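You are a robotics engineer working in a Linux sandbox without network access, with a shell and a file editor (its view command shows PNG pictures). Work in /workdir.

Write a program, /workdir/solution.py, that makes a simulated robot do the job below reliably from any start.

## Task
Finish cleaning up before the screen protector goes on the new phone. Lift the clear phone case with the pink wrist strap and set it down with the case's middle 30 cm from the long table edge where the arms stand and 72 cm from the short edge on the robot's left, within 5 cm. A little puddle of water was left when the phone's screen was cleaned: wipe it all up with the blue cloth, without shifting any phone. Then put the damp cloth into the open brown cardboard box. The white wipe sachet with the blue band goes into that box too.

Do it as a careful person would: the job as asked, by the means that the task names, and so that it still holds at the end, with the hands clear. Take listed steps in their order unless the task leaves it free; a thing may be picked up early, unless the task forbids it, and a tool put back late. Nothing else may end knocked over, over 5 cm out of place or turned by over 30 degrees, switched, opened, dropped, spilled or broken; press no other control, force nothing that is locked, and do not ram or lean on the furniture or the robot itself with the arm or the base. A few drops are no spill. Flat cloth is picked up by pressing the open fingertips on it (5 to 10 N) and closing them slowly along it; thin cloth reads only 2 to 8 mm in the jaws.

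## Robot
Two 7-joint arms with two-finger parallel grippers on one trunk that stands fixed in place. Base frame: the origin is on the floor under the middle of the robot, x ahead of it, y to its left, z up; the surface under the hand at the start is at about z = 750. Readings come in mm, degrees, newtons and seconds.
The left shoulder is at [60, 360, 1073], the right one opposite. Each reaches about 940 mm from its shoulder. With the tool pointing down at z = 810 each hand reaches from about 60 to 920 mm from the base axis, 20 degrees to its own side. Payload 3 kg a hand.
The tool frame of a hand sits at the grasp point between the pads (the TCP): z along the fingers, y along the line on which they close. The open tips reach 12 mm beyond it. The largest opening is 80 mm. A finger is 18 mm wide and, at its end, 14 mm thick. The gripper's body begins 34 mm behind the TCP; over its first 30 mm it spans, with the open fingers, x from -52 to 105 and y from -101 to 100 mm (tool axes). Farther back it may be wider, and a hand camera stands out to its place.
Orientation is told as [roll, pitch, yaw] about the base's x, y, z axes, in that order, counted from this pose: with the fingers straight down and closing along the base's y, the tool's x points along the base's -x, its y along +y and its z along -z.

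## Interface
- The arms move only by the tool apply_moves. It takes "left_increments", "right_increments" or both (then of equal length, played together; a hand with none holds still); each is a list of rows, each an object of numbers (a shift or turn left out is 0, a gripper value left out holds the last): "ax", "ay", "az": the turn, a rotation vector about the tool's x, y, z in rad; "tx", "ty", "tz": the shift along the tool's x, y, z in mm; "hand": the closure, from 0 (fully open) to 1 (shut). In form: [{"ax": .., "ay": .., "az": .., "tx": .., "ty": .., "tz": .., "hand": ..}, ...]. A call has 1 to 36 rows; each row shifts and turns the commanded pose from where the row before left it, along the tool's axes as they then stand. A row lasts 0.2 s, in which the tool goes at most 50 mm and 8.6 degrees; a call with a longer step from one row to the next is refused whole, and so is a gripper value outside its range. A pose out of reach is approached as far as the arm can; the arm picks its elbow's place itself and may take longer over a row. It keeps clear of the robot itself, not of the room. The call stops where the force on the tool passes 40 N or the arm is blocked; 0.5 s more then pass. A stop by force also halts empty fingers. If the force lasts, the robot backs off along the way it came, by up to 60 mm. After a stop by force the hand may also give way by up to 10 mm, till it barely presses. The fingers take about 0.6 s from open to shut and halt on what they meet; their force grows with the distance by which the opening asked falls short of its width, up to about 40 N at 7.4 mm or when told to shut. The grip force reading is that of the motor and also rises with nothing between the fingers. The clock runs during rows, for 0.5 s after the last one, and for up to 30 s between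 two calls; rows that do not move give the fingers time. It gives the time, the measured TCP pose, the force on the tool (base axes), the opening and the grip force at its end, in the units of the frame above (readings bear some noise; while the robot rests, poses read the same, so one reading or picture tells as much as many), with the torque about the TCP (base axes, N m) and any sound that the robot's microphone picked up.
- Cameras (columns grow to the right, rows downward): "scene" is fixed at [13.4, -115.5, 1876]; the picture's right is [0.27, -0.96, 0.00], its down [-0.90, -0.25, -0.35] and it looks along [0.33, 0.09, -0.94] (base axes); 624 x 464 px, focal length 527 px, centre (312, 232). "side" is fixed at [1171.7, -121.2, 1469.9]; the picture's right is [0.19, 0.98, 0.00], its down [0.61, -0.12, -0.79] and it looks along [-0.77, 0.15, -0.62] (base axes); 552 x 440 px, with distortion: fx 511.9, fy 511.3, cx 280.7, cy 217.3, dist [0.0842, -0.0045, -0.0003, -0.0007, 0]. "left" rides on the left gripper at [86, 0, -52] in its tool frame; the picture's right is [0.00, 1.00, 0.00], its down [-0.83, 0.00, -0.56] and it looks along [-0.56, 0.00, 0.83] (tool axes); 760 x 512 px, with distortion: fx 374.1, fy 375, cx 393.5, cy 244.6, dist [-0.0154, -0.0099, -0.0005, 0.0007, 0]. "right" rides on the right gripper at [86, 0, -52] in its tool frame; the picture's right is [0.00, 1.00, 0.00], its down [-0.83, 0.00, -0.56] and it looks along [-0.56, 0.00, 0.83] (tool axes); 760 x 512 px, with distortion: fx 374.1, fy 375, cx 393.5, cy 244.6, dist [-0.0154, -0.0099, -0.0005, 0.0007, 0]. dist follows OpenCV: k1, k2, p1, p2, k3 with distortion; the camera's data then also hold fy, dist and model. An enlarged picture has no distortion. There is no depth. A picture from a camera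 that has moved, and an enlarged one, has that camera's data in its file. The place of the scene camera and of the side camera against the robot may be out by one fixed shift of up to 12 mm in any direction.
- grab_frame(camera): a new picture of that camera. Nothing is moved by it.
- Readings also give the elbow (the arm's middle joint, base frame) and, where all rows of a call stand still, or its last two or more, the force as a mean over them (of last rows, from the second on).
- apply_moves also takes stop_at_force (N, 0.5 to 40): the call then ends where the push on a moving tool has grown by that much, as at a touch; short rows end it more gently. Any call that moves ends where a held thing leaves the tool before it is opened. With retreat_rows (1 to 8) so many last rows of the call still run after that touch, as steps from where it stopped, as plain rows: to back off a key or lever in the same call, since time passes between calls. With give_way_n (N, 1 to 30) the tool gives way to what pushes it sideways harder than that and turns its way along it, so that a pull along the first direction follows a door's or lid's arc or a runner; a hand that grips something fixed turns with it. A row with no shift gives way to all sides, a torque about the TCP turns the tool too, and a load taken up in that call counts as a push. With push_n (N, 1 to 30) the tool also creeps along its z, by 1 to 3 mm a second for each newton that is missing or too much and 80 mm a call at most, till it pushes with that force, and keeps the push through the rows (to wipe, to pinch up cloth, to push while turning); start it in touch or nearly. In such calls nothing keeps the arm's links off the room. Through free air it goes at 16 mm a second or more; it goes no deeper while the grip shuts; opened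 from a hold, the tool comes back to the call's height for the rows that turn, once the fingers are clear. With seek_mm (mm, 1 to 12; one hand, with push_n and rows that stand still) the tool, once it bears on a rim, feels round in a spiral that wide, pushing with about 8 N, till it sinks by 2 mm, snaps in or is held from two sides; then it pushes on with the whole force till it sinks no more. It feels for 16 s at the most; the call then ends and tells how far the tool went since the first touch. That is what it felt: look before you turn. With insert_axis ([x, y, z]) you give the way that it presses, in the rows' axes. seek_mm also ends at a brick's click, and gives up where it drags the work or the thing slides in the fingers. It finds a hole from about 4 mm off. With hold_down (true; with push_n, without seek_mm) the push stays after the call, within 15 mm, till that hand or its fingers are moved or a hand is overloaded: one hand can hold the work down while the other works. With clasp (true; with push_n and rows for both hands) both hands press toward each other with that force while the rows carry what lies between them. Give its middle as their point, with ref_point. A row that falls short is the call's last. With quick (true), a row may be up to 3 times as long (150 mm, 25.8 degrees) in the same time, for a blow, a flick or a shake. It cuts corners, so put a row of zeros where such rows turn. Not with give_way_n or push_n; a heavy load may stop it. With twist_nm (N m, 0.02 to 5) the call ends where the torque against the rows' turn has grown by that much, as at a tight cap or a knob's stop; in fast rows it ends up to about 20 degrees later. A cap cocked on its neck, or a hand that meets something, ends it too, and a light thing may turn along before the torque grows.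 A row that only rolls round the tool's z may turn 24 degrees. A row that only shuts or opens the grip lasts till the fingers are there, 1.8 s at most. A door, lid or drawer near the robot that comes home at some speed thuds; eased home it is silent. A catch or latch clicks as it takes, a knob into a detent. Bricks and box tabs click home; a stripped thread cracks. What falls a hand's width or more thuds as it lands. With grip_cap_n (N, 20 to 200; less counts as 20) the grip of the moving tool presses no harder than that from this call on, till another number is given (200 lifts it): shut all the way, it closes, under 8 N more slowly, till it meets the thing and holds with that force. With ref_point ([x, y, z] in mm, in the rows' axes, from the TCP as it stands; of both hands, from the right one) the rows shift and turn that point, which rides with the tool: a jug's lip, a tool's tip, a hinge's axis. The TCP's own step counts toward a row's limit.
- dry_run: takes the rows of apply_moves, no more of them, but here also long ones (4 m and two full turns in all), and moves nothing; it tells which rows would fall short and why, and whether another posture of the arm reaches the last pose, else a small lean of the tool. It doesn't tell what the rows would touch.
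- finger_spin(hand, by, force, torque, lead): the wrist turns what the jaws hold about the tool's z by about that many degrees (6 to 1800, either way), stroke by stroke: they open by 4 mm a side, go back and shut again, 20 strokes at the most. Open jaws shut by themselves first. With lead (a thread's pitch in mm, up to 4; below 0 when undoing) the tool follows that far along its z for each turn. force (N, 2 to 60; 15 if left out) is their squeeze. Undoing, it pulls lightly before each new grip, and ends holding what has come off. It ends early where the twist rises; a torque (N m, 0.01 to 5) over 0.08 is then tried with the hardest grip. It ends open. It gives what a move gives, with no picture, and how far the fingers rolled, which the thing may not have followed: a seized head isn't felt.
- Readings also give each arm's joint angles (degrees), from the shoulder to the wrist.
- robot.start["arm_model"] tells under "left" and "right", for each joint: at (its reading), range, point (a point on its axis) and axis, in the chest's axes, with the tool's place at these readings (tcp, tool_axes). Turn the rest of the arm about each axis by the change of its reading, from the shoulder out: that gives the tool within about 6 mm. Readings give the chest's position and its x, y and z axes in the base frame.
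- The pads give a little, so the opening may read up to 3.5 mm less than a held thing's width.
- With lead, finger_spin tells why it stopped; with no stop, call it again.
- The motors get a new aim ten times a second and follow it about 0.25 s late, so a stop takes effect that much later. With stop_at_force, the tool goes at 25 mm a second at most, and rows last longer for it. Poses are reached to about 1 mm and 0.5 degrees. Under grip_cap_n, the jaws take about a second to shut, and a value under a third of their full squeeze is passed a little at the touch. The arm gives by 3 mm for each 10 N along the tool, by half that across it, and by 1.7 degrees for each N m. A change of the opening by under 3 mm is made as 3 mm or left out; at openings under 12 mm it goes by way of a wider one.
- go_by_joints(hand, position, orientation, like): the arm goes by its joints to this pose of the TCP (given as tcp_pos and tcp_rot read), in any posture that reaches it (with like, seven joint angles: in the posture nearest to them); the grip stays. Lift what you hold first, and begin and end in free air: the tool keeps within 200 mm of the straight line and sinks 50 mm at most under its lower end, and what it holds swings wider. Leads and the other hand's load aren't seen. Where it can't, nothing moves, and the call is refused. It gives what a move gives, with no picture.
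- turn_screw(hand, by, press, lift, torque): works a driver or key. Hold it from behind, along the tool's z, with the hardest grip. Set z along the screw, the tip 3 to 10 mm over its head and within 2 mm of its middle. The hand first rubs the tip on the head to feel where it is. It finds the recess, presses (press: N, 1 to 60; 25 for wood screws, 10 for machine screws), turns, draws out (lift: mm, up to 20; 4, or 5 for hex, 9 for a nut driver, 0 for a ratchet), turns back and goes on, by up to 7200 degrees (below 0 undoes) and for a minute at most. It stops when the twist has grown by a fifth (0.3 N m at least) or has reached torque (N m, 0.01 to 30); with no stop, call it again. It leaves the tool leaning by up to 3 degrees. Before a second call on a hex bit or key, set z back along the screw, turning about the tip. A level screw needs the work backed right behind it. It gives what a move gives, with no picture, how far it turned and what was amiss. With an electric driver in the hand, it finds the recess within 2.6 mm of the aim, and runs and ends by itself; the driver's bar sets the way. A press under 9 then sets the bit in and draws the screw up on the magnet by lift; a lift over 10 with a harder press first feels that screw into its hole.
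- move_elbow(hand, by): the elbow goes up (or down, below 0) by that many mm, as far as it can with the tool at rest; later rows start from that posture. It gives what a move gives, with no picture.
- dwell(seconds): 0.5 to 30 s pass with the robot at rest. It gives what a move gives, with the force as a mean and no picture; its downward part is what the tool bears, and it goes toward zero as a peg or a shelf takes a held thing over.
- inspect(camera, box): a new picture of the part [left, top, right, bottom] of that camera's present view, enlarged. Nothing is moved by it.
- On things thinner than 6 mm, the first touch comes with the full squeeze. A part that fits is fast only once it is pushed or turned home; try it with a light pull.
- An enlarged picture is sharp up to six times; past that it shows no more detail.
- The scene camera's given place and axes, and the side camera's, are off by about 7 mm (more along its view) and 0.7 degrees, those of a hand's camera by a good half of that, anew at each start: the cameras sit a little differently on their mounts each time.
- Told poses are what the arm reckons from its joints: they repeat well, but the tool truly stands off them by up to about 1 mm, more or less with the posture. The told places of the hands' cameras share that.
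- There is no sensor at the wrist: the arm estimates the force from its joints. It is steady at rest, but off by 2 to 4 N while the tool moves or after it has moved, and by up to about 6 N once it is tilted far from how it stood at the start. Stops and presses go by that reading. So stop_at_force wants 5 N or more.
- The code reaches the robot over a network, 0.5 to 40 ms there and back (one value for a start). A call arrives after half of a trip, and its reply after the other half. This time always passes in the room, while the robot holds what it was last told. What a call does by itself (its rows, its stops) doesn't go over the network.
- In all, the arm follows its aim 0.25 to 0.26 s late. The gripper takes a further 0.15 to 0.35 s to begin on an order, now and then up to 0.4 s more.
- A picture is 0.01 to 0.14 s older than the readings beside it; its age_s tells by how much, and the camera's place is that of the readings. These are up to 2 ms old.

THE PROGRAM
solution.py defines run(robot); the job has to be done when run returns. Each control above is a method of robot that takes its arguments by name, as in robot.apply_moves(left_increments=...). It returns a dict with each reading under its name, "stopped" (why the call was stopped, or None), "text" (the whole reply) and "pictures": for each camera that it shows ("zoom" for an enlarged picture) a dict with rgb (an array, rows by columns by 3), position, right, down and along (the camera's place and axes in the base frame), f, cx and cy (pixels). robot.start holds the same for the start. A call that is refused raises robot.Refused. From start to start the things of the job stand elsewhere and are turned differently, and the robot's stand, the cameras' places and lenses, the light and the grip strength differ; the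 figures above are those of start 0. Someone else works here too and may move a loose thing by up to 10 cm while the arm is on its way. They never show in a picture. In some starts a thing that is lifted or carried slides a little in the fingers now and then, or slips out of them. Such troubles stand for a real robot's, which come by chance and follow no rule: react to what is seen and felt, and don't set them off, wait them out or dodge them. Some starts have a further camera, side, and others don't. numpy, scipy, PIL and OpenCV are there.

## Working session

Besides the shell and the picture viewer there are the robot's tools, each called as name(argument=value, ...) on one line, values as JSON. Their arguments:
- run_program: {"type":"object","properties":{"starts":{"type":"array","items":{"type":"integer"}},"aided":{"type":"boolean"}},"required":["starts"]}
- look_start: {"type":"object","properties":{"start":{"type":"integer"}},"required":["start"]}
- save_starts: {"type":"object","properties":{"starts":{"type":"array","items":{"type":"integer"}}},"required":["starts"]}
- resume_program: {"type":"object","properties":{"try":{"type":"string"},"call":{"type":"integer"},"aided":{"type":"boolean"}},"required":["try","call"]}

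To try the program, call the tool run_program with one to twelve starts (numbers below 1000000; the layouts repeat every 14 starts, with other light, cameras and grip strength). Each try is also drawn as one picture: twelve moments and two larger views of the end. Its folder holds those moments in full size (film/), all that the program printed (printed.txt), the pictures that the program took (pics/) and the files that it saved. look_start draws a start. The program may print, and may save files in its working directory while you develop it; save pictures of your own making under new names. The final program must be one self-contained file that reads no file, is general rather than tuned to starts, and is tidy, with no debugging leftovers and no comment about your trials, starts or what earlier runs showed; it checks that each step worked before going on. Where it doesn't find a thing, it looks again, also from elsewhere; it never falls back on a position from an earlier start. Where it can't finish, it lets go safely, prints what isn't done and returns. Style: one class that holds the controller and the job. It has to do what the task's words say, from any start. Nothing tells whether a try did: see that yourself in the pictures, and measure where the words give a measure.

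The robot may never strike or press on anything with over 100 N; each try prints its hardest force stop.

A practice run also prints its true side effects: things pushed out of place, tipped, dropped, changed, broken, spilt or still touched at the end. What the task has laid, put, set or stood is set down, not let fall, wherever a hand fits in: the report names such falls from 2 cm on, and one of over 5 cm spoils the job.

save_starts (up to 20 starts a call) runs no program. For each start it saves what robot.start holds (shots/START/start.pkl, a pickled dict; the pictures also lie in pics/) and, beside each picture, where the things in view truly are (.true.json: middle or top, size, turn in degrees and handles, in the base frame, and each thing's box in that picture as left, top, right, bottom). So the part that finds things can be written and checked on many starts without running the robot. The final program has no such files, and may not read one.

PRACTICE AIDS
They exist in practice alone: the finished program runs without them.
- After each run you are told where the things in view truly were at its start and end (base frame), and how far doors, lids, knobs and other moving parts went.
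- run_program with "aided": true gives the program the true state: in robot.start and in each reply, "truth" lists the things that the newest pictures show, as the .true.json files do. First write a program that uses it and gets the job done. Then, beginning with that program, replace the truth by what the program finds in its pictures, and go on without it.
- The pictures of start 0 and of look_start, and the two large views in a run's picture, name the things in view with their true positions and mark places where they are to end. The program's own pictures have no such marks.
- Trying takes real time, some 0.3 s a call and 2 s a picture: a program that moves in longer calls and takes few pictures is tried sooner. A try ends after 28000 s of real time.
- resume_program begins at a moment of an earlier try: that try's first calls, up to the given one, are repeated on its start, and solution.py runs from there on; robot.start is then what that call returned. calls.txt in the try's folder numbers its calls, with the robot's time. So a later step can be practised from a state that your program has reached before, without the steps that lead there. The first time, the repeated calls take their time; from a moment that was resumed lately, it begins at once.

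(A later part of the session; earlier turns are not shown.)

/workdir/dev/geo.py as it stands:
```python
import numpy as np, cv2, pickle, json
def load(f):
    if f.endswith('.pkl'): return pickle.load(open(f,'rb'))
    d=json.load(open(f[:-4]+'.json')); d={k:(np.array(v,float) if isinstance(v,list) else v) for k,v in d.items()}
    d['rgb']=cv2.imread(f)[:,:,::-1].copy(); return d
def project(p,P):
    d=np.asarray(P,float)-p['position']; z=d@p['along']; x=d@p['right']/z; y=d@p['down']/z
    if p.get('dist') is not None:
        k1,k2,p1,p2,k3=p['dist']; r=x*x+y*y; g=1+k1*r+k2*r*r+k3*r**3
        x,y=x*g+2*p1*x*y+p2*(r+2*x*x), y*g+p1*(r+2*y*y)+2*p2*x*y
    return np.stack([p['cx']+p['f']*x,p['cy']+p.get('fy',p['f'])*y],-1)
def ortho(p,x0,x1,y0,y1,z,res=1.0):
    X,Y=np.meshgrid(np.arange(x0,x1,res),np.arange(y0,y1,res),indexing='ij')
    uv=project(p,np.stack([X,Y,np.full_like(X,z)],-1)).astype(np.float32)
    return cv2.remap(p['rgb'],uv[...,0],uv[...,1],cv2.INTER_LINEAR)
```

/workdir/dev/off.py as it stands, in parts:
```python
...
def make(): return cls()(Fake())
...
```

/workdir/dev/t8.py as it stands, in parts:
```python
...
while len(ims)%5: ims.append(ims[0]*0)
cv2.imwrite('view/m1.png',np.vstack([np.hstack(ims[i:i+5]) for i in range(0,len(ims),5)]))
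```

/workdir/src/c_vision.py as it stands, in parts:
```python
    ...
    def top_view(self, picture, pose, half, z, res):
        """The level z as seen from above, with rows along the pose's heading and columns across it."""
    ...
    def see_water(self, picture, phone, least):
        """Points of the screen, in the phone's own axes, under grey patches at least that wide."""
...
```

```bash
cd /workdir && cat src/d_job.py
```

```text
    # ------------------------------------------------------------------ keeping track of the things

    def see(self, name, picture, near=None):
        return getattr(self, "see_" + name)(picture, near)

    def survey(self, names):
        """Look over the whole work area, each time from somewhat different places."""
        shift = self.spin(137.0 * self.surveys) @ (40.0 * min(self.surveys, 1), 0.0)
        self.surveys += 1
        pictures = [self.look(hand, place + shift, distance, tilt) for hand, place, distance, tilt in self.SURVEY]
        if self.table is None:
            self.table = self.see_table(pictures)
        if self.table is None:
            raise RuntimeError("the table's edges were not found")
        box = self.see_box(pictures)
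        if box is None and self.box is None:
            raise RuntimeError("the box was not found")
        if box is not None and (self.box is None or self.gap(box, self.box) > 20):
            self.box = box
            self.measure_box(self.nearest_hand(box))
        self.clutter = self.see_clutter(pictures, self.to_base(self.table, (300, -500)), (320, 520))
        for name in names:
            sightings = [found for found in (self.see(name, picture) for picture in pictures) if found]
            if sightings:
                self.places[name] = max(sightings, key=lambda found: found[0])[1]

    def get_bearings(self):
        if self.box is None:
            self.survey(("case", "phone", "cloth", "sachet"))

    def measure_box(self, hand):
        picture = self.look_at(hand, self.box, 430.0)
        box = self.see_box([picture], self.box)
        if box is not None:
            self.box = box
        return picture

    def sight(self, name, distance):
        """Look at a thing's last place and note where it lies now; give the picture if it shows there."""
        hand = self.nearest_hand(self.places[name])
        picture = self.look_at(hand, self.places[name], distance)
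        found = self.see(name, picture, self.places[name])
        if found is None:
            return None
        self.places[name] = found[1]
        if hand not in self.camera_errors and name != "cloth" and distance < 350:
            picture = self.calibrate(hand, name, picture, distance)
        return picture

    def calibrate(self, hand, name, first, distance):
        """Learn how the camera sits shifted on its mount by seeing the same thing with the hand turned."""
        pose = self.places[name]
        views = [self.viewpoint(pose, distance, 0.0, self.yaw(hand) + turn) for turn in (90, -90, 60, -60)]
        views = [view for view in views if self.reaches(hand, *view)]
        if not views:
            return first
        yaw = min(views[:2], key=lambda view: abs(self.wrist_turn(hand, *view[:2])[0]))[1]
        second = self.look(hand, pose, distance, 0.0, yaw)
        found = self.see(name, second, pose)
        if found is None:
            return first
        effects = [np.column_stack([picture["right"][:2], picture["down"][:2]]) for picture in (first, second)]
        error = np.linalg.solve(effects[0] - effects[1], pose[:2] - found[1][:2])
        self.places[name] = found[1]
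        if np.linalg.norm(error) > 16:
            return second
        self.camera_errors[hand] = error
        self.places[name][:2] -= effects[1] @ error
        return self.prepare(second, hand)

    def find(self, name):
        """Pose of a thing and a close picture of it; if it has gone, look from higher up and all round."""
        for tries_left in (2, 1, 0):
            if name in self.places:
                picture = self.sight(name, 290.0) or (self.sight(name, 480.0) and self.sight(name, 290.0))
                if picture:
                    return self.places[name], picture
                del self.places[name]
            if tries_left:
                self.survey((name,))
        raise RuntimeError("the %s was not found" % name)

    def hover(self, hand, name, target, yaw, opening, limit, pitch=0.0):
        """Come to rest over a thing and make sure that it has not been moved meanwhile."""
        self.travel(hand, target, yaw, pitch, opening)
        known = self.places[name]
        found = self.see(name, self.grab(hand), known)
        if found and self.gap(found[1], known) > limit:
            self.places[name] = found[1]
            raise RuntimeError("the %s has been moved" % name)
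        return found and found[1]

    # ------------------------------------------------------------------ the case

    def case_spots(self, goal):
        """For each heading, what it costs to lay the case at the goal or at a stop on the way there."""
        close = self.lattice(*[np.arange(-12, 13, 6)] * 2).reshape(-1, 2)
        close = close[np.linalg.norm(close, axis=-1) < 14]
        stops = self.to_base(self.table, self.lattice(np.arange(60, 460, 15), np.arange(-800, -150, 15)))
        spots = np.vstack([goal + close, stops.reshape(-1, 2)])
        is_stop = np.arange(len(spots)) >= len(close)
        distance = np.linalg.norm(spots - goal, axis=-1)
        body = self.lattice(np.linspace(-1, 1, 7) * self.CASE[0], np.linspace(-1, 1, 5) * self.CASE[1])
        strap = self.lattice(self.CASE[0] + np.linspace(0.2, 1, 5) * self.STRAP_LENGTH, (-30, 0, 30))
        shape = np.vstack([body.reshape(-1, 2), strap.reshape(-1, 2)])
        costs = {}
        for heading in range(-180, 180, 10):
            points = spots[:, None] + shape @ self.spin(heading).T
            room = np.min([self.from_box(self.at_height(points, self.TABLE)), self.on_table(points),
                           self.from_things(points, but=("case",)) - 15], axis=(0, 2))
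            costs[heading] = (np.where(is_stop, 1000 + 0.5 * distance, 3 * distance)
                              + 4 * np.clip(40 - room, 0, 60) + 600 * self.cluttered(self.clutter, points)
                              + np.where(is_stop & (room < 10), np.inf, 0))
        return spots, is_stop, costs

    def plan_case(self, pose, picture, goal):
        """Choose the hand, the hold on a long wall and the pose to lay the case in.

        Where the hand that can take the case does not reach the goal, it is laid within the other's reach.
        """
        spots, is_stop, costs = self.case_spots(goal)
        clutter = self.see_clutter([picture], pose, (140, 140))
        plans = []
        for hand, side, along, flip in itertools.product(self.SHOULDER, (1, -1), (25, 45, 0), (0, 180)):
            hold = np.array([along, side * self.CASE_WALL])
            start = self.at_height(self.to_base(pose, hold), self.ON_TABLE)
            if not self.fits(hand, start, pose[2] + flip):
                continue
            finger = self.to_base(pose, hold + self.lattice((-9, 0, 9), side * np.arange(15, 31, 3)).reshape(-1, 2))
            effort = (2000 * self.cluttered(clutter, finger) + 2000 * (self.from_things(finger, ("case",)).min() < 3)
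                      + abs(along - 25))
            for heading, cost in costs.items():
                yaw = heading + flip
                ends = self.at_height(spots + self.spin(heading) @ hold, self.ON_TABLE)
                glide = self.at_height(self.spin(heading) @ (self.CASE_GLIDE, 0), self.CASE_CARRY - self.ON_TABLE)
                relayed = (self.reaches(self.other_hand(hand), ends, yaw)
                           | self.reaches(self.other_hand(hand), ends, yaw + 180))
                usable = self.reaches(hand, ends, yaw) & self.reaches(hand, ends + glide, yaw) & (relayed | ~is_stop)
                turn = sum(self.wrist_turn(hand, ends, yaw)) - sum(self.wrist_turn(hand, start, pose[2] + flip))
                total = np.where(usable, cost + effort + 0.3 * np.abs(turn), np.inf)
                for index in np.argsort(total)[:8]:
                    way = ends[index] + np.outer((0, 0.3, 0.6), glide)
                    if np.isfinite(total[index]) and self.hand_clearance(way, yaw).min() > self.BOX_MARGIN:
                        plans.append((total[index], hand, hold, flip, np.array([*spots[index], heading])))
                        break
        if not plans:
            raise RuntimeError("no hand can take the case where it lies")
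        return min(plans, key=lambda plan: plan[0])[1:]

    def pick_case(self, hand, pose, hold, flip):
        """Pinch one long wall, with one finger inside the case and one outside."""
        point = self.to_base(pose, hold)
        self.hover(hand, "case", (*point, self.TABLE + 85), pose[2] + flip, 32.0, 12)
        self.move(hand, (*point, self.ON_TABLE + 18), pose[2] + flip, step=20.0)
        if self.touch_down(hand, self.ON_TABLE - 5) > self.ON_TABLE + 8:
            raise RuntimeError("a finger came down on the case's wall")
        self.play(hand, self.shift_rows(hand, (0, 0, 2), 2))
        self.play(hand, [{"hand": closure} for closure in (0.7, 0.8, 0.9, 1.0)] + [{}], grip_cap_n=200)
        self.take(hand, "case", 0.6, 4.0, 130.0)
        self.rise(hand, self.ON_TABLE + 30, 10.0)
        self.rise(hand, self.CASE_CARRY, 25.0)

    def carry_case(self, hand, pose, hold, flip, target):
        """Carry the case round the box and glide it down backward, so that the strap trails clear of it."""
        ring = np.array([self.CASE[0], 0.0])
        above = np.array([*self.to_base(target, (self.CASE_GLIDE, 0)), target[2]])
        first = sum(self.wrist_turn(hand, self.position(hand), pose[2] + flip))
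        last = sum(self.wrist_turn(hand, self.to_base(above, hold), target[2] + flip))
        end = self.to_base(above, ring)
        way = self.round_box(self.to_base(pose, ring), end, 75.0) + [end]
        for point, yaw in zip(way, np.linspace(first, last, len(way) + 1)[1:]):
            self.move(hand, (*self.to_base((*point, yaw - flip), hold - ring), self.CASE_CARRY), yaw, step=25.0)
        self.move(hand, (*self.to_base(target, hold), self.ON_TABLE + 20), last, step=12.0)
        self.touch_down(hand, self.ON_TABLE - 6)
        self.set_jaws(hand, 28.0)
        self.places["case"] = target
        self.rise(hand, self.ON_TABLE + 50, 12.0)

    def move_case(self):
        goal = self.to_base(self.table, self.GOAL_FROM_EDGES)
        for _ in range(4):
            pose, picture = self.find("case")
            if "case" in self.taken and self.gap(pose, goal) < self.GOAL_TOLERANCE:
                return
            hand, hold, flip, target = self.plan_case(pose, picture, goal)
            self.pick_case(hand, pose, hold, flip)
            self.carry_case(hand, pose, hold, flip, target)
        raise RuntimeError("the case is not at its place")

    # ------------------------------------------------------------------ the cloth and the puddle

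    def plan_cloth(self, hand, pose, picture):
        """A pinch near the cloth's middle with both fingertips on it and on the same level."""
        view = self.cloth_patch(picture, pose, (160, 160))
        if view is None:
            raise RuntimeError("the cloth does not show clearly")
        cloth = {"mask": view["mask"], "origin": view["points"][0, 0]}
        shifts = self.lattice(*[np.arange(-60, 61, 10)] * 2).reshape(-1, 2)
        places = self.at_height(pose[:2] + shifts, self.ON_TABLE)
        stroke = self.lattice((-9, 9), np.linspace(-54, 54, 9)).reshape(-1, 2)
        plans = []
        for turn in range(0, 360, 15):
            points = places[:, None, :2] + stroke @ self.spin(pose[2] + turn).T
            room = self.from_things(points, but=("cloth",))
            level = (room.min(-1) > 5) | (room.max(-1) < -5)
            cost = (np.linalg.norm(shifts, axis=-1) + 150 * (1 - self.cluttered(cloth, points))
                    + abs(self.wrap(turn, 90)) + 0.1 * np.abs(self.wrist_turn(hand, places, pose[2] + turn)[0]))
            usable = level & (self.on_table(points).min(-1) > 0) & self.fits(hand, places, pose[2] + turn)
            plans += [(cost[index], places[index, :2], pose[2] + turn) for index in np.flatnonzero(usable)]
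        return min(plans, key=lambda plan: plan[0], default=None)

    def pick_cloth(self):
        """Press the open fingertips on the cloth and close them slowly along it."""
        pose, picture = self.find("cloth")
        for hand in (self.nearest_hand(pose), self.other_hand(self.nearest_hand(pose))):
            plan = self.plan_cloth(hand, pose, picture)
            if plan:
                break
        else:
            raise RuntimeError("no hand can take the cloth where it lies")
        _, point, yaw = plan
        self.hover(hand, "cloth", (*point, self.TABLE + 110), yaw, 80.0, 30)
        self.move(hand, (*point, self.ON_TABLE + 22), yaw, step=20.0)
        self.touch_down(hand, self.ON_TABLE - 5)
        self.play(hand, [{}] * 4, push_n=7)
        self.play(hand, [{"hand": closure} for closure in np.linspace(0, 1, 16)[1:]], push_n=7, grip_cap_n=200)
        self.play(hand, [{"hand": 1.0}])
        self.take(hand, "cloth", 0.7, 25.0, 70.0)
        self.rise(hand, self.TABLE + 110, 15.0)
        return hand

    def screen_picture(self, hand, picture):
        return self.enlarge(hand, picture, self.at_height(
            self.to_base(self.places["phone"], self.corners(np.add(self.PHONE, 8))), self.SCREEN))

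    def check_screen(self, hand):
        """Look at the phone past the held cloth, note its pose and give the drops where the puddle was."""
        outward = np.sign(self.SHOULDER[hand][1])
        for aside, z in ((150, 190), (190, 260), (-150, 260)):
            phone = self.places["phone"]
            self.travel(hand, (phone[0] - 20, phone[1] + outward * aside, self.TABLE + z), 0.0)
            picture = self.grab(hand)
            found = self.see_phone(picture, phone)
            if found:
                self.places["phone"] = found[1]
                picture = self.screen_picture(hand, picture)
                view = self.top_view(picture, found[1], np.abs(self.puddle).max(0), self.SCREEN, 2.0)
                if view["free"].all() and self.blueness(view["rgb"]).max() < 0.9:
                    drops = self.see_water(picture, found[1], 3.0)
                    return drops[((drops > self.puddle.min(0) - 6) & (drops < self.puddle.max(0) + 6)).all(-1)]
        raise RuntimeError("the phone's screen does not show")

    def sweep(self, hand, water, spacing):
        """Wipe to and fro along the screen, so lightly that the phone stays where it is."""
        phone = self.places["phone"]
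        limit = np.subtract(self.PHONE, (15, 10))
        low, high = np.maximum(water.min(0) - (14, 2), -limit), np.minimum(water.max(0) + (14, 2), limit)
        lanes = np.linspace(low[1], high[1], int(max(high[1] - low[1], 0) / spacing) + 2)
        way = self.to_base(phone, [(low + high) / 2] + [((low, high)[(count + end) % 2][0], lane)
                                                        for count, lane in enumerate(lanes) for end in (0, 1)])
        level = self.at_height(way, self.SCREEN + self.TIP)
        for turns in ((0, 180), (90, 270), range(0, 360, 15)):
            yaw = self.easiest_yaw(hand, level, [phone[2] + turn for turn in turns], 8.0)
            if yaw is not None:
                break
        else:
            raise RuntimeError("the box leaves no room to wipe")
        self.travel(hand, level[0] + (0, 0, 70), yaw)
        self.move(hand, level[0] + (0, 0, 12), yaw, step=12.0)
        self.touch_down(hand, level[0][2] - 4)
        rows = self.shift_rows(hand, (0, 0, 0.5), 1)
        for leg in np.diff(level, axis=0):
            rows += self.shift_rows(hand, leg, 7.0)
        if self.play(hand, rows):
            raise RuntimeError("the wiping was stopped")
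        self.rise(hand, self.TABLE + 110, 15.0)

    def wipe_phone(self):
        if self.puddle is None:
            phone, picture = self.find("phone")
            puddle = self.see_water(self.screen_picture(self.nearest_hand(phone), picture), phone, 8.0)
            if not len(puddle):
                del self.places["phone"]
                raise RuntimeError("the puddle was not found")
            self.puddle = puddle
        hand = self.pick_cloth()
        self.check_screen(hand)
        self.sweep(hand, self.puddle, 14.0)
        drops = self.check_screen(hand)
        for spacing in (10.0, 7.0):
            if not len(drops):
                return
            self.sweep(hand, drops, spacing)
            drops = self.check_screen(hand)
        if len(drops) * 0.25 > 40:
            raise RuntimeError("water is left on the phone")

    # ------------------------------------------------------------------ the sachet

    def sachet_grips(self, hand, places, heading, clutter, margin):
        """What each of the four grips across the sachet costs at each of these places."""
        level = self.at_height(places, self.ON_TABLE)
        costs = []
        for turn in (0, 90, 180, 270):
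            yaw = heading + turn
            spread = np.outer((-1, 1), self.SACHET[turn % 180 == 0] + np.array([13, 17, 22])).ravel()
            tips = places[:, None] + self.lattice((-9, 9), spread).reshape(-1, 2) @ self.spin(yaw).T
            room = np.minimum(self.hand_clearance(level, yaw), self.hand_clearance(level, yaw, self.SEAT_ANGLE))
            usable = (self.reaches(hand, level, yaw) & self.reaches(hand, level, yaw, self.SEAT_ANGLE)
                      & (room > margin) & (self.on_table(tips).min(-1) > 0)
                      & (self.from_things(tips, but=("sachet",)).min(-1) > 3))
            cost = (300 * self.cluttered(clutter, tips) + 0.2 * np.abs(self.wrist_turn(hand, level, yaw)[0])
                    + np.maximum(40 - room, 0))
            costs.append(np.where(usable, cost, np.inf))
        return np.array(costs)

    def plan_drag(self, hand, pose, clutter):
        """The shortest slide to a place with room for a grip, and how the shut fingertips bear for it."""
        shifts = self.lattice(*[np.arange(-150, 151, 10.0)] * 2).reshape(-1, 2)
        way = pose[:2] + shifts[:, None] * np.linspace(0, 1, 8)[:, None]
        room = np.min([self.from_box(self.at_height(way, self.TABLE)), self.on_table(way),
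                       self.from_things(way, but=("sachet",))], axis=0)
        costs = (self.sachet_grips(hand, way[:, -1], pose[2], clutter, self.BOX_MARGIN + 14).min(0)
                 + np.linalg.norm(shifts, axis=-1) + 5 * np.maximum(50 - room, 0).mean(-1))
        costs[(room.min(-1) < np.minimum(room[:, 0] - 2, 38)) | (np.linalg.norm(shifts, axis=-1) < 15)] = np.inf
        shift = self.at_height(shifts[costs.argmin()], 0)
        stances = []
        for yaw, pitch, lead in itertools.product(range(-180, 180, 10), (0, -8, -16, -22), (0, 9)):
            contact = self.at_height(pose[:2], self.TABLE + 3) + lead * shift / np.linalg.norm(shift)
            position = contact - self.axes(yaw, pitch) @ (9 * (pitch < 0), 0, self.TIP)
            ends = position + np.outer((0, 0.5, 1), shift)
            clearance = self.hand_clearance(ends, yaw, pitch).min()
            if clearance > -8 and self.reaches(hand, ends, yaw, pitch).all():
                merit = (min(clearance, self.BOX_MARGIN) + 0.2 * pitch - 0.5 * lead
                         - 0.02 * abs(self.wrist_turn(hand, position, yaw)[0]))
                stances.append((merit, position, yaw, pitch))
        if not np.isfinite(costs.min()) or not stances:
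            raise RuntimeError("there is no room to take the sachet")
        return (shift, *max(stances, key=lambda stance: stance[0])[1:])

    def drag_sachet(self, hand, pose, clutter):
        """Slide the sachet out into the open under the shut fingertips."""
        shift, position, yaw, pitch = self.plan_drag(hand, pose, clutter)
        self.travel(hand, (*position[:2], self.OVER_BOX), yaw, pitch, 30.0)
        self.hover(hand, "sachet", position + (0, 0, 25), yaw, 30.0, 10, pitch)
        self.move(hand, position + (0, 0, 7), yaw, pitch, step=6.0, opening=0.0)
        self.touch_down(hand, position[2] - 5, 0.5)
        self.play(hand, self.shift_rows(hand, (0, 0, -4.5), 1.0) + self.shift_rows(hand, shift * 1.08, 5.0))
        self.play(hand, self.shift_rows(hand, (0, 0, 30), 10.0))
        self.places["sachet"] = pose + shift

    def pinch_sachet(self, hand, pose, turn):
        """Take the sachet by two edges and roll the pads onto them, which seats it deeper in the jaws."""
        width = 2 * self.SACHET[turn % 180 == 0]
        seen = self.hover(hand, "sachet", (*pose[:2], self.ON_TABLE + 26), pose[2] + turn, width + 14, 8)
        if seen is None:
            raise RuntimeError("the sachet is no longer under the hand")
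        yaw = pose[2] + turn + self.wrap(seen[2] - pose[2], 90)
        raised = 11.0 * (self.from_things(pose[:2], but=("sachet",)) < 0)
        self.move(hand, (*(seen[:2] + pose[:2]) / 2, self.ON_TABLE + 7 + raised), yaw, step=7.0)
        self.touch_down(hand, self.ON_TABLE - 4, 0.5)
        self.play(hand, [{"hand": 1.0}, {}, {}], grip_cap_n=20)
        self.take(hand, "sachet", width - 5, width + 4, 20.0)
        roll = [{"ay": np.radians(self.SEAT_ANGLE / 8), "tz": -0.2}] * 8
        if self.play(hand, roll, ref_point=[-9, 0, self.TIP]):
            raise RuntimeError("the sachet could not be seated")
        self.rise(hand, self.position(hand)[2] + 15, 5.0)
        self.move(hand, (*pose[:2], self.TABLE + 110), yaw, step=20.0)

    def pick_sachet(self):
        for _ in range(3):
            pose, picture = self.find("sachet")
            clutter = self.see_clutter([picture], pose, (200, 200))
            hands = (self.nearest_hand(pose), self.other_hand(self.nearest_hand(pose)))
            for hand in hands:
                costs = self.sachet_grips(hand, pose[None, :2], pose[2], clutter, self.BOX_MARGIN)[:, 0]
                if np.isfinite(costs.min()):
                    self.pinch_sachet(hand, pose, 90 * int(costs.argmin()))
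                    return hand
            self.drag_sachet(hands[0], pose, clutter)
        raise RuntimeError("the sachet cannot be brought into the open")

    # ------------------------------------------------------------------ the box

    def shows_in_box(self, name):
        picture = self.measure_box(self.nearest_hand(self.box))
        rgb = cv2.GaussianBlur(picture["rgb"].astype(np.float32), (0, 0), 1.2)
        inside, rim, around = (picture["free"] & self.silhouette(picture, self.at_height(
            self.to_base(self.box, self.corners(self.BOX_RIM + extra)), self.RIM)) for extra in (-10, 6, 30))
        if name == "cloth":
            blue = self.blueness(rgb) > 0.6
            return blue[inside].mean() > 0.02 and blue[around & ~rim].mean() < 0.01
        white = (rgb.min(-1) > 0.72 * rgb.max(-1)) & (rgb.min(-1) > 1.6 * np.median(rgb.min(-1)[inside]) + 10)
        return white[inside].mean() > 0.004

    def lower_into_box(self, hand):
        """Let go as deep in the box as the fingers reach; the hand itself is wider than the opening."""
        for _ in range(3):
            box = self.box
            low = self.at_height(box[:2], self.RELEASE)
            yaw = self.easiest_yaw(hand, low + (0, 0, 100), (box[2], box[2] + 180))
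            if yaw is None:
                raise RuntimeError("the %s hand does not reach the box" % hand)
            self.travel(hand, (*box[:2], self.OVER_BOX + 75), yaw)
            seen = self.see_box([self.grab(hand)], box)
            if seen is None or self.gap(seen, box) < 25:
                break
            self.box = seen
        self.move(hand, (*box[:2], self.RIM + 25), yaw, step=20.0)
        self.play(hand, self.shift_rows(hand, low - self.position(hand), 5.0), stop_at_force=7)
        if self.position(hand)[2] > self.RIM:
            raise RuntimeError("the fingers met something over the box")
        self.places[self.grips[hand]["name"]] = box.copy()
        self.set_jaws(hand, max(45.0, self.opening(hand) + 18))
        self.robot.dwell(seconds=0.7)
        self.rise(hand, self.OVER_BOX, 15.0)

    def put_away(self, name, pick):
        hand = next((hand for hand, grip in self.grips.items() if grip["name"] == name), None)
        if hand or name not in self.taken or not self.shows_in_box(name):
            self.lower_into_box(hand or pick())
            if not self.shows_in_box(name):
                raise RuntimeError("the %s does not show inside the box" % name)
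        self.places.pop(name, None)

    # ------------------------------------------------------------------ the job

    def attempt(self, step):
        """Carry out a step, starting it afresh after each mishap; tell whether it worked."""
        for _ in range(self.ATTEMPTS):
            try:
                self.get_bearings()
                step()
                return True
            except (RuntimeError, self.robot.Refused) as trouble:
                print("Trouble:", trouble)
                self.recover()
        return False

    def run(self):
        steps = (("moving the case", self.move_case),
                 ("wiping the phone", self.wipe_phone),
                 ("putting the cloth into the box", lambda: self.put_away("cloth", self.pick_cloth)),
                 ("putting the sachet into the box", lambda: self.put_away("sachet", self.pick_sachet)))
        undone = [title for title, step in steps if not self.attempt(step)]
        self.attempt(lambda: [self.park(hand) for hand in self.SHOULDER])
        print("Not done: " + ", ".join(undone) if undone else "All done.")


def run(robot):
    DeskCleanup(robot).run()
```

```bash
cd /workdir && cat dev/trace.py dev/off.py; ls dev runs; cat dev/t7.py
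```

```text
def _trace():
    import functools, pickle, traceback
    def fmt(v):
        if isinstance(v, dict): return 'pic' if 'rgb' in v else '{}'
        if isinstance(v, np.ndarray): return str(np.round(v, 1).tolist()) if v.size < 7 else 'n=%d' % len(v)
        if isinstance(v, (tuple, list)): return '(' + ','.join(map(fmt, v)) + ')' if len(v) < 7 else 'n=%d' % len(v)
        if isinstance(v, (float, np.floating)): return '%.1f' % v
        return 'fn' if callable(v) else str(v)
    count = [0]
    def wrapm(name, args=True):
        f = getattr(DeskCleanup, name)
        def g(self, *a, **k):
            try:
                r = f(self, *a, **k)
            except RuntimeError:
                if name in ('take', 'touch_down'): print('   !', name, {h: (self.position(h).tolist(), self.opening(h)) for h in self.SHOULDER}, self.state['stopped'])
                raise
            extra = ' open %.1f' % self.opening(a[0]) if name == 'take' else ' err %s' % fmt(self.camera_errors.get(a[0])) if name == 'calibrate' else ''
            print('%.0f %s%s -> %s%s' % (self.state['clock'], name, fmt(a[:args]) if args else '', fmt(r), extra))
            return r
        setattr(DeskCleanup, name, g)
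    for n, k in (('find', 1), ('calibrate', 1), ('plan_case', 0), ('touch_down', 0), ('take', 2), ('check_screen', 0), ('shows_in_box', 1), ('plan_drag', 0), ('survey', 1)): wrapm(n, k)
    water = DeskCleanup.see_water
    def sw(self, picture, phone, least):
        count[0] += 1; pickle.dump((picture, phone), open('water%d.pkl' % count[0], 'wb')); return water(self, picture, phone, least)
    DeskCleanup.see_water = sw
    mb = DeskCleanup.measure_box
    def m(self, hand):
        p = mb(self, hand); count[0] += 1; pickle.dump((p, self.box, self.table), open('box%d.pkl' % count[0], 'wb')); self.lastbox = p; return p
    DeskCleanup.measure_box = m
    rn = DeskCleanup.run
    def run2(self):
        rn(self)
        if 'phone' in self.places:
            try:
                p = self.screen_picture('left', self.look_at('left', self.places['phone'], 290.0)); cv2.imwrite('final_phone.png', p['rgb'][:, :, ::-1]); cv2.imwrite('final_box.png', self.lastbox['rgb'][:, :, ::-1]); self.park('left')
            except Exception: traceback.print_exc()
        print('table', fmt(self.table), 'clock', self.state['clock'])
    DeskCleanup.run = run2
_trace()
import sys, glob, json, pickle, time, numpy as np, cv2
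sys.path.insert(0,'/workdir/dev')
from geo import load
from scipy.spatial.transform import Rotation as Rot
def cls():
    ns={}; exec(''.join(open(f).read() for f in sorted(glob.glob('/workdir/src/[a-z]_*.py'))),ns); return ns['DeskCleanup']
class Fake: start={}; Refused=ValueError
def make(): return cls()(Fake())
def fm(c,p,opening=80.,ref=None):
    "finger mask from the camera's own pose"
    q=ref or p
    A=np.stack([q['right'],q['down'],q['along']],1); B=np.array([[0,1,0],[-.83,0,-.56],[-.56,0,.83]]).T
    U,_,V=np.linalg.svd(A@B.T); R=U@V; pos=q['position']-R@np.array([86,0,-52.])
    e=Rot.from_matrix(R@np.diag([-1.,1,-1])).as_euler('xyz',degrees=True)
    c.state={'h_tcp_pos':pos,'h_tcp_rot':list(e),'h_opening':opening}
    return c.prepare(p,'h')
def data(s): 
    d=glob.glob(f'/workdir/runs/01[56]_start{s}')[0]; return d,json.load(open(d+'/truth.json'))
dev:
base.py
e1.py
e10.py
e2.py
e3.py
e4.py
e5.py
e6.py
e7.py
e8.py
e9.py
f1.py
f2.py
fit.py
geo.py
mont.py
off.py
t1.py
t2.py
t3.py
t4.py
t5.py
t6.py
t7.py
t8.py
trace.py

runs:
002_start0
003_start0
004_start0
005_start0
006_start0
007_start0
008_start0
009_start2
010_start2
011_start2
012_start2
013_start2
014_start2
014_start6
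015_start14
015_start15
015_start16
015_start17
015_start18
015_start19
015_start20
016_start21
016_start22
016_start23
016_start24
016_start25
016_start26
016_start27
017_start28
017_start30
017_start33
017_start34
018_start33
018_start47
018_start61
019_start0
019_start1
019_start3
019_start9
from off import *
c=make()
for s in map(int,sys.argv[1:]):
    c=make(); d,T=data(s); t0=time.time(); t=dict(T['sachet']); t.update(T['R2'])
    P=[fm(c,load(f'{d}/{n}.pkl')) for n in ('L1','L2','R1','R2')]
    ph=t['new phone']['centre']; ex,ey=ph[0]-200,ph[1]+300
    c.table=c.see_table(P); c.box=c.see_box(P); goal=c.to_base(c.table,c.GOAL_FROM_EDGES)
    c.clutter=c.see_clutter(P,c.to_base(c.table,(300,-500)),(320,520))
    for n,k,off in (('case','clear phone case',90),('phone','new phone',90),('cloth','microfibre cloth',0),('sachet','wet wipe sachet',90)):
        c.places[n]=np.array([*t[k]['centre'][:2],t[k].get('yaw',0)+off])
    pic=fm(c,load(d+'/case.pkl')); pose=c.see_case(pic,c.places['case'])[1]; t0=time.time()
    hand,hold,flip,target=c.plan_case(pose,pic,goal)
    out=f'{s} goalerr {np.round(goal-[ex+300,ey-720])} {hand} {hold} {flip} off {np.round(target-[*goal,0])} %.1fs'%(time.time()-t0)
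    im=np.dstack([c.clutter['mask']*120]*3).astype(np.uint8).copy()
    def poly(pts,col,closed=True): cv2.polylines(im,[np.round((np.array(pts)-c.clutter['origin'])/2)[:,::-1].astype(np.int32)],closed,col,1)
    def drawcase(p,col): poly(c.to_base(p,c.corners(c.CASE)),col); poly(c.to_base(p,[(86,0),(200,0)]),col)
    poly(c.to_base(c.box,c.corners(c.BOX_FLAPS)),(0,120,255)); drawcase(pose,(255,0,255)); drawcase(target,(0,255,0)); poly(c.to_base(c.places['sachet'],c.corners(c.SACHET)),(255,255,0))
    ring=np.array([86.,0]); above=np.array([*c.to_base(target,(60,0)),target[2]]); a,b=c.to_base(pose,ring),c.to_base(above,ring)
    poly([a]+c.round_box(a,b,75.)+[b],(0,255,255),False)
    if c.gap(target,goal)>20:
        c.places['case']=target; blank=dict(pic); blank['rgb']=pic['rgb']*0
        hand,hold,flip,t2=c.plan_case(target,blank,goal); drawcase(t2,(0,0,255)); target=t2
        out+=f' then {hand} {hold} {flip} off {np.round(t2-[*goal,0])}'
    c.places['case']=target
    pic=fm(c,load(d+'/phone.pkl')); pl=c.plan_cloth('left',c.places['cloth'],fm(c,load(d+'/cloth_h.pkl'))); out+=f'\n    cloth {np.round(pl[1]-c.places["cloth"][:2])} {pl[2]:.0f}'
    del c.places['cloth']
    pic=fm(c,load(d+'/sachet.pkl')); pose=c.see_sachet(pic,c.places['sachet'])[1]; cl=c.see_clutter([pic],pose,(200,200)); h=c.nearest_hand(pose)
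    g=[c.sachet_grips(hh,pose[None,:2],pose[2],cl,14)[:,0] for hh in (h,c.other_hand(h))]; out+=f' sachet {h} {np.round(g[0])} {np.round(g[1])}'
    if not np.isfinite(np.min(g)):
        t0=time.time(); sh,pos,yaw,pitch=c.plan_drag(h,pose,cl); out+=f' drag {sh} yaw {yaw} pitch {pitch} clear {c.hand_clearance(pos,yaw,pitch):.0f} %.1fs'%(time.time()-t0)
        poly([pose[:2],pose[:2]+sh[:2]],(255,255,0))
    print(out,flush=True); cv2.putText(im,str(s),(3,15),0,.5,(0,255,255)); cv2.imwrite(f'view/plan{s}.png',im)
```

View /workdir/start0/pics/000_scene.png

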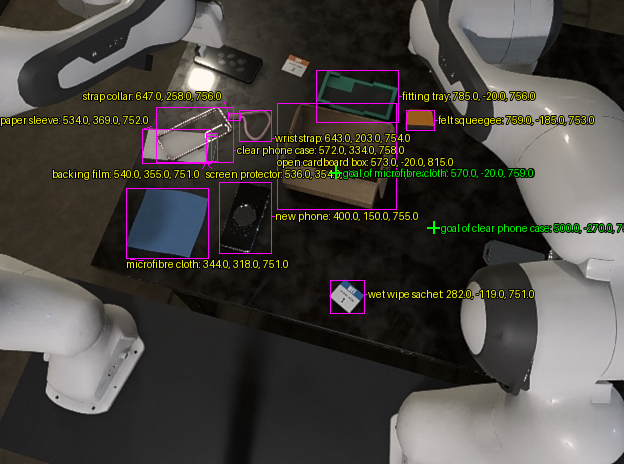

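```bash
cd /workdir && ls runs/019_start3 runs/019_start3/film runs/019_start3/pics | head -120; cat runs/019_start3/printed.txt; head -60 runs/019_start1/printed.txt
```

```text
runs/019_start3:
box1.pkl
box5.pkl
box6.pkl
calls.txt
film
film.png
final_box.png
final_phone.png
pics
printed.txt
solution.py
water2.pkl
water3.pkl
water4.pkl

runs/019_start3/film:
00_0s.png
01_18s.png
02_51s.png
03_65s.png
04_83s.png
05_105s.png
06_123s.png
07_145s.png
08_180s.png
09_201s.png
10_241s.png
11_272s.png

runs/019_start3/pics:
000_left.json
000_left.png
000_right.json
000_right.png
000_scene.json
000_scene.png
000_side.json
000_side.png
004_left.json
004_left.png
006_left.json
006_left.png
010_right.json
010_right.png
012_right.json
012_right.png
015_right.json
015_right.png
019_left.json
019_left.png
022_left.json
022_left.png
026_left.json
026_left.png
049_right.json
049_right.png
052_right.json
052_right.png
057_left.json
057_left.png
058_zoom.json
058_zoom.png
061_left.json
061_left.png
064_left.json
064_left.png
078_left.json
078_left.png
079_zoom.json
079_zoom.png
095_left.json
095_left.png
096_zoom.json
096_zoom.png
100_left.json
100_left.png
111_right.json
111_right.png
113_right.json
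113_right.png
117_right.json
117_right.png
121_right.json
121_right.png
125_right.json
125_right.png
135_right.json
135_right.png
143_right.json
143_right.png
146_left.json
146_left.png
147_zoom.json
147_zoom.png
18 survey((case,phone,cloth,sachet)) -> None
46 calibrate(left) -> pic err [-5.5, 1.5]
46 find(case) -> ([621.4, 283.4, -42.8],pic)
46 plan_case -> (left,[45.0, -41.0],0,[521.0, -318.0, -160.0])
60 touch_down -> 763.0
62 take(left,case) -> None open 1.1
80 touch_down -> 782.8
99 calibrate(right) -> pic err [-1.0, -1.0]
99 find(case) -> ([534.0, -315.0, -158.8],pic)
108 find(phone) -> ([449.9, 99.9, 0.6],pic)
110 find(cloth) -> ([392.9, 266.7, 1.3],pic)
122 touch_down -> 763.5
130 take(left,cloth) -> None open 6.5
138 check_screen -> n=9728
148 touch_down -> 780.5
178 check_screen -> []
206 shows_in_box(cloth) -> True
209 find(sachet) -> ([317.7, -47.5, 310.0],pic)
Trouble: the sachet has been moved
224 find(sachet) -> ([326.7, -106.5, 310.0],pic)
236 touch_down -> 762.4
238 take(right,sachet) -> None open 54.0
259 shows_in_box(sachet) -> True
All done.
table [251.0, 392.0, 0.0] clock 272.1
17 survey((case,phone,cloth,sachet)) -> None
49 calibrate(left) -> pic err [3.0, -0.0]
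49 find(case) -> ([567.2, 237.6, -42.2],pic)
49 plan_case -> (right,[45.0, -41.0],0,[505.6, -369.7, -10.0])
70 touch_down -> 763.6
72 take(right,case) -> None open 1.0
92 touch_down -> 783.1
102 calibrate(right) -> pic err [-0.5, 4.5]
102 find(case) -> ([517.1, -373.2, -10.2],pic)
112 find(phone) -> ([404.9, 49.7, -0.0],pic)
114 find(cloth) -> ([343.8, 217.9, 3.8],pic)
126 touch_down -> 763.4
133 take(left,cloth) -> None open 2.0
140 check_screen -> n=9449
Trouble: the box leaves no room to wipe
153 touch_down -> 765.6
160 find(cloth) -> ([347.2, 213.1, -15.1],pic)
171 touch_down -> 764.0
178 take(left,cloth) -> None open 4.0
184 check_screen -> n=9523
Trouble: the box leaves no room to wipe
195 touch_down -> 764.1
201 find(cloth) -> ([349.1, 210.6, -10.8],pic)
211 touch_down -> 764.1
222 take(left,cloth) -> None open 4.0
228 check_screen -> n=9433
Trouble: the box leaves no room to wipe
236 touch_down -> 764.2
241 find(cloth) -> ([347.9, 214.6, -39.1],pic)
254 touch_down -> 763.8
265 take(left,cloth) -> None open 4.6
275 check_screen -> n=9510
Trouble: the box leaves no room to wipe
289 touch_down -> 763.6
297 find(cloth) -> ([344.2, 218.1, -34.5],pic)
309 touch_down -> 765.7
317 take(left,cloth) -> None open 3.2
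324 check_screen -> n=9500
Trouble: the box leaves no room to wipe
335 touch_down -> 766.8
341 find(cloth) -> ([342.0, 214.5, 9.0],pic)
354 touch_down -> 763.6
364 take(left,cloth) -> None open 5.6
373 check_screen -> n=9523
Trouble: the box leaves no room to wipe
386 touch_down -> 764.1
394 find(cloth) -> ([357.7, 208.4, 39.5],pic)
407 touch_down -> 763.8
414 take(left,cloth) -> None open 4.2
423 check_screen -> n=9343
Trouble: the box leaves no room to wipe
437 touch_down -> 764.0
451 shows_in_box(cloth) -> False
459 find(cloth) -> ([326.3, 255.3, -37.4],pic)
470 touch_down -> 762.3
476 take(left,cloth) -> None open 2.8
503 shows_in_box(cloth) -> False
Trouble: the cloth does not show inside the box
504 shows_in_box(cloth) -> False
523 survey((cloth)) -> None
```

View /workdir/runs/019_start3/film.png

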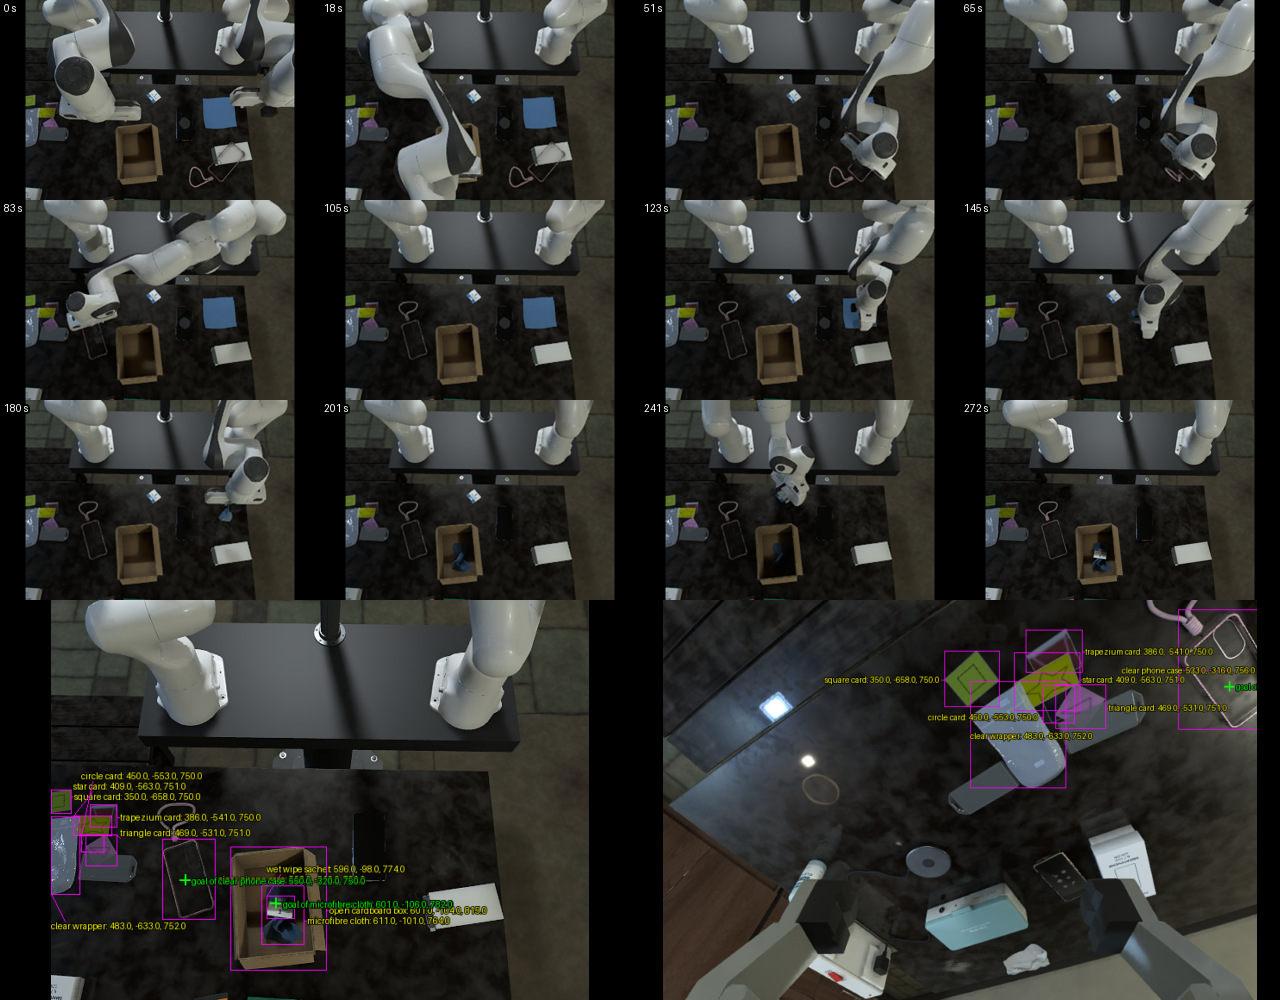

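```bash
cd /workdir && sed -n 20,55p runs/019_start3/calls.txt | cut -c1-260; ls runs/019_start1/pics | head -30; ls dev/e*.py; cat dev/mont.py
```

```text
20 52.7 s grab_frame
21 55.1 s apply_moves
22 59.7 s apply_moves
23 60.4 s apply_moves
24 62.1 s apply_moves
25 63.4 s apply_moves
26 65.2 s apply_moves
27 68.3 s apply_moves
28 70.2 s apply_moves
29 73.8 s apply_moves
30 77.1 s apply_moves
31 79.7 s apply_moves
32 81.7 s apply_moves
33 83.0 s apply_moves
34 84.7 s apply_moves
35 90.2 s apply_moves
36 93.9 s apply_moves
37 93.9 s grab_frame
38 98.6 s apply_moves
39 98.6 s grab_frame
40 100.4 s apply_moves
41 104.5 s apply_moves
42 108.0 s apply_moves
43 108.0 s grab_frame
44 108.8 s inspect
45 110.3 s apply_moves
46 110.4 s grab_frame
47 114.0 s apply_moves
48 115.3 s apply_moves
49 115.3 s grab_frame
50 116.8 s apply_moves
51 121.8 s apply_moves
52 123.2 s apply_moves
53 124.3 s apply_moves
54 129.8 s apply_moves
55 131.9 s apply_moves
000_left.json
000_left.png
000_right.json
000_right.png
000_scene.json
000_scene.png
000_side.json
000_side.png
003_left.json
003_left.png
006_left.json
006_left.png
010_right.json
010_right.png
012_right.json
012_right.png
014_right.json
014_right.png
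018_left.json
018_left.png
021_left.json
021_left.png
023_left.json
023_left.png
026_left.json
026_left.png
033_right.json
033_right.png
056_right.json
056_right.png
dev/e1.py
dev/e10.py
dev/e2.py
dev/e3.py
dev/e4.py
dev/e5.py
dev/e6.py
dev/e7.py
dev/e8.py
dev/e9.py
import sys, cv2, numpy as np
out, cols, scale = sys.argv[1], int(sys.argv[2]), float(sys.argv[3])
ims=[cv2.imread(f) for f in sys.argv[4:]]
h=max(i.shape[0] for i in ims); w=max(i.shape[1] for i in ims)
o=[]
for f,i in zip(sys.argv[4:],ims):
    c=np.zeros((h,w,3),np.uint8); c[:i.shape[0],:i.shape[1]]=i
    c=cv2.resize(c,None,fx=scale,fy=scale,interpolation=cv2.INTER_AREA if scale<1 else cv2.INTER_CUBIC)
    p=f.split('/'); cv2.putText(c,(p[-2][-10:]+'/' if len(p)>1 else '')+p[-1][:-4],(4,14),0,0.45,(0,255,255),1); o.append(c)
while len(o)%cols: o.append(o[0]*0)
cv2.imwrite(out,np.vstack([np.hstack(o[i:i+cols]) for i in range(0,len(o),cols)]))
```

```bash
cd /workdir && ls runs/019_start*/water*.pkl | wc -l; ls runs/019_start*/box*.pkl; cat > dev/t9.py <<'EOF'
from off import *
c=make(); ims=[]
for f in sys.argv[2:]:
    p,ph=pickle.load(open(f,'rb'))
    v=c.top_view(p,ph,np.subtract(c.PHONE,3),c.SCREEN,0.5); im=np.clip(255*(v['rgb']/255)**0.6,0,255).astype(np.uint8)[...,::-1].copy()
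    mk=im.copy()
    for least,col in ((float(sys.argv[1]),(0,0,255)),(8,(0,255,0))):
        w=c.see_water(p,ph,least); ij=np.round((w-v['grid'][0,0])/0.5).astype(int); mk[ij[:,0],ij[:,1]]=col
        if least<8: print(f[5:],len(w)*.25,w.min(0) if len(w) else '',w.max(0) if len(w) else '')
    ims.append(np.vstack([im,mk]))
cv2.imwrite('view/m1.png',np.hstack(ims))
EOF
python3 dev/t9.py 1.5 runs/019_start3/water{2,3,4}.pkl runs/019_start0/water{2,3}.pkl runs/019_start1/water{2,3}.pkl runs/019_start9/water{2,3}.pkl
```

```text
24
runs/019_start0/box1.pkl
runs/019_start0/box10.pkl
runs/019_start0/box11.pkl
runs/019_start0/box12.pkl
runs/019_start0/box13.pkl
runs/019_start0/box14.pkl
runs/019_start0/box7.pkl
runs/019_start0/box8.pkl
runs/019_start0/box9.pkl
runs/019_start1/box1.pkl
runs/019_start1/box10.pkl
runs/019_start1/box11.pkl
runs/019_start1/box12.pkl
runs/019_start1/box13.pkl
runs/019_start1/box14.pkl
runs/019_start1/box15.pkl
runs/019_start1/box16.pkl
runs/019_start1/box17.pkl
runs/019_start1/box18.pkl
runs/019_start3/box1.pkl
runs/019_start3/box5.pkl
runs/019_start3/box6.pkl
runs/019_start9/box1.pkl
runs/019_start9/box10.pkl
runs/019_start9/box11.pkl
runs/019_start9/box12.pkl
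runs/019_start9/box13.pkl
runs/019_start9/box14.pkl
runs/019_start9/box15.pkl
runs/019_start9/box16.pkl
runs/019_start9/box17.pkl
runs/019_start9/box18.pkl
019_start3/water2.pkl 2875.25 [-79.  -27.5] [79. 35.]
019_start3/water3.pkl 2552.75 [-79. -29.] [79. 35.]
019_start3/water4.pkl 9.5 [-79.  33.] [79. 35.]
019_start0/water2.pkl 2520.25 [-79. -35.] [79. 35.]
019_start0/water3.pkl 3153.75 [-79. -35.] [79. 35.]
019_start1/water2.pkl 2787.25 [-79. -35.] [79. 35.]
019_start1/water3.pkl 2609.75 [-79. -35.] [79. 35.]
019_start9/water2.pkl 2616.5 [-79. -35.] [79. 35.]
019_start9/water3.pkl 2646.5 [-50.5 -35. ] [79. 35.]
```

View /workdir/view/m1.png

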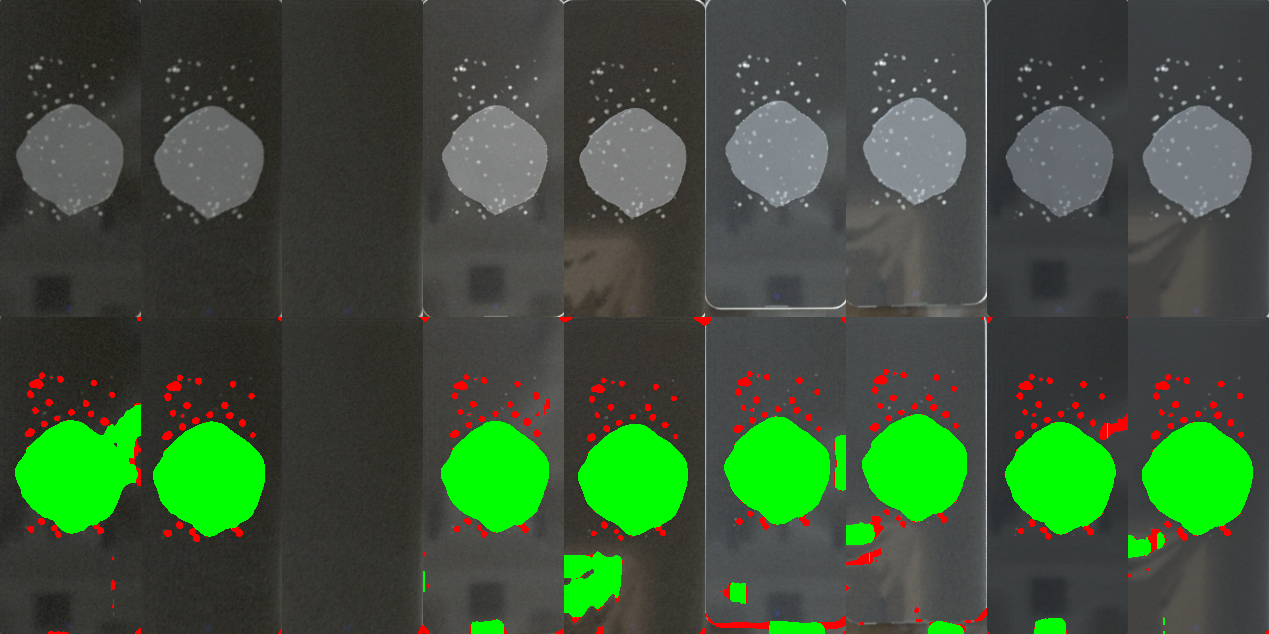

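```bash
cd /workdir && for d in runs/00[4-9]* runs/01[0-4]* runs/01[78]*; do echo $d $(ls $d/pics | grep zoom.png | tr '\n' ' ') $(ls $d | grep -v -e film -e pics -e calls -e printed -e solution | tr '\n' ' '); done | cut -c1-250
```

```text
runs/004_start0 w0.pkl w0.png w1.pkl w1.png w2.pkl w2.png w3.pkl w3.png w4.pkl w4.png w5.pkl w5.png w6.pkl w6.png
runs/005_start0 077_zoom.png phone_zoom.pkl phone_zoom.png s0.pkl s0.png s1.pkl s1.png s2.pkl s2.png s3.pkl s3.png s4.pkl s4.png
runs/006_start0 h0.pkl h0.png h0_pose.pkl h1.pkl h1.png h1_pose.pkl h2.pkl h2.png h2_pose.pkl s0.pkl s0.png s1.pkl s1.png s2.pkl s2.png s3.pkl s3.png s4.pkl s4.png
runs/007_start0 s4.pkl s4.png
runs/008_start0 004_zoom.png 005_zoom.png 007_zoom.png h0.pkl h0.png h0_pose.pkl h1.pkl h1.png h1_pose.pkl h2.pkl h2.png
runs/009_start2
runs/010_start2
runs/011_start2 005_zoom.png z0.pkl z0.png
runs/012_start2 in.pkl in.png
runs/013_start2
runs/014_start2
runs/014_start6
runs/017_start28
runs/017_start30
runs/017_start33
runs/017_start34
runs/018_start33
runs/018_start47
runs/018_start61
```

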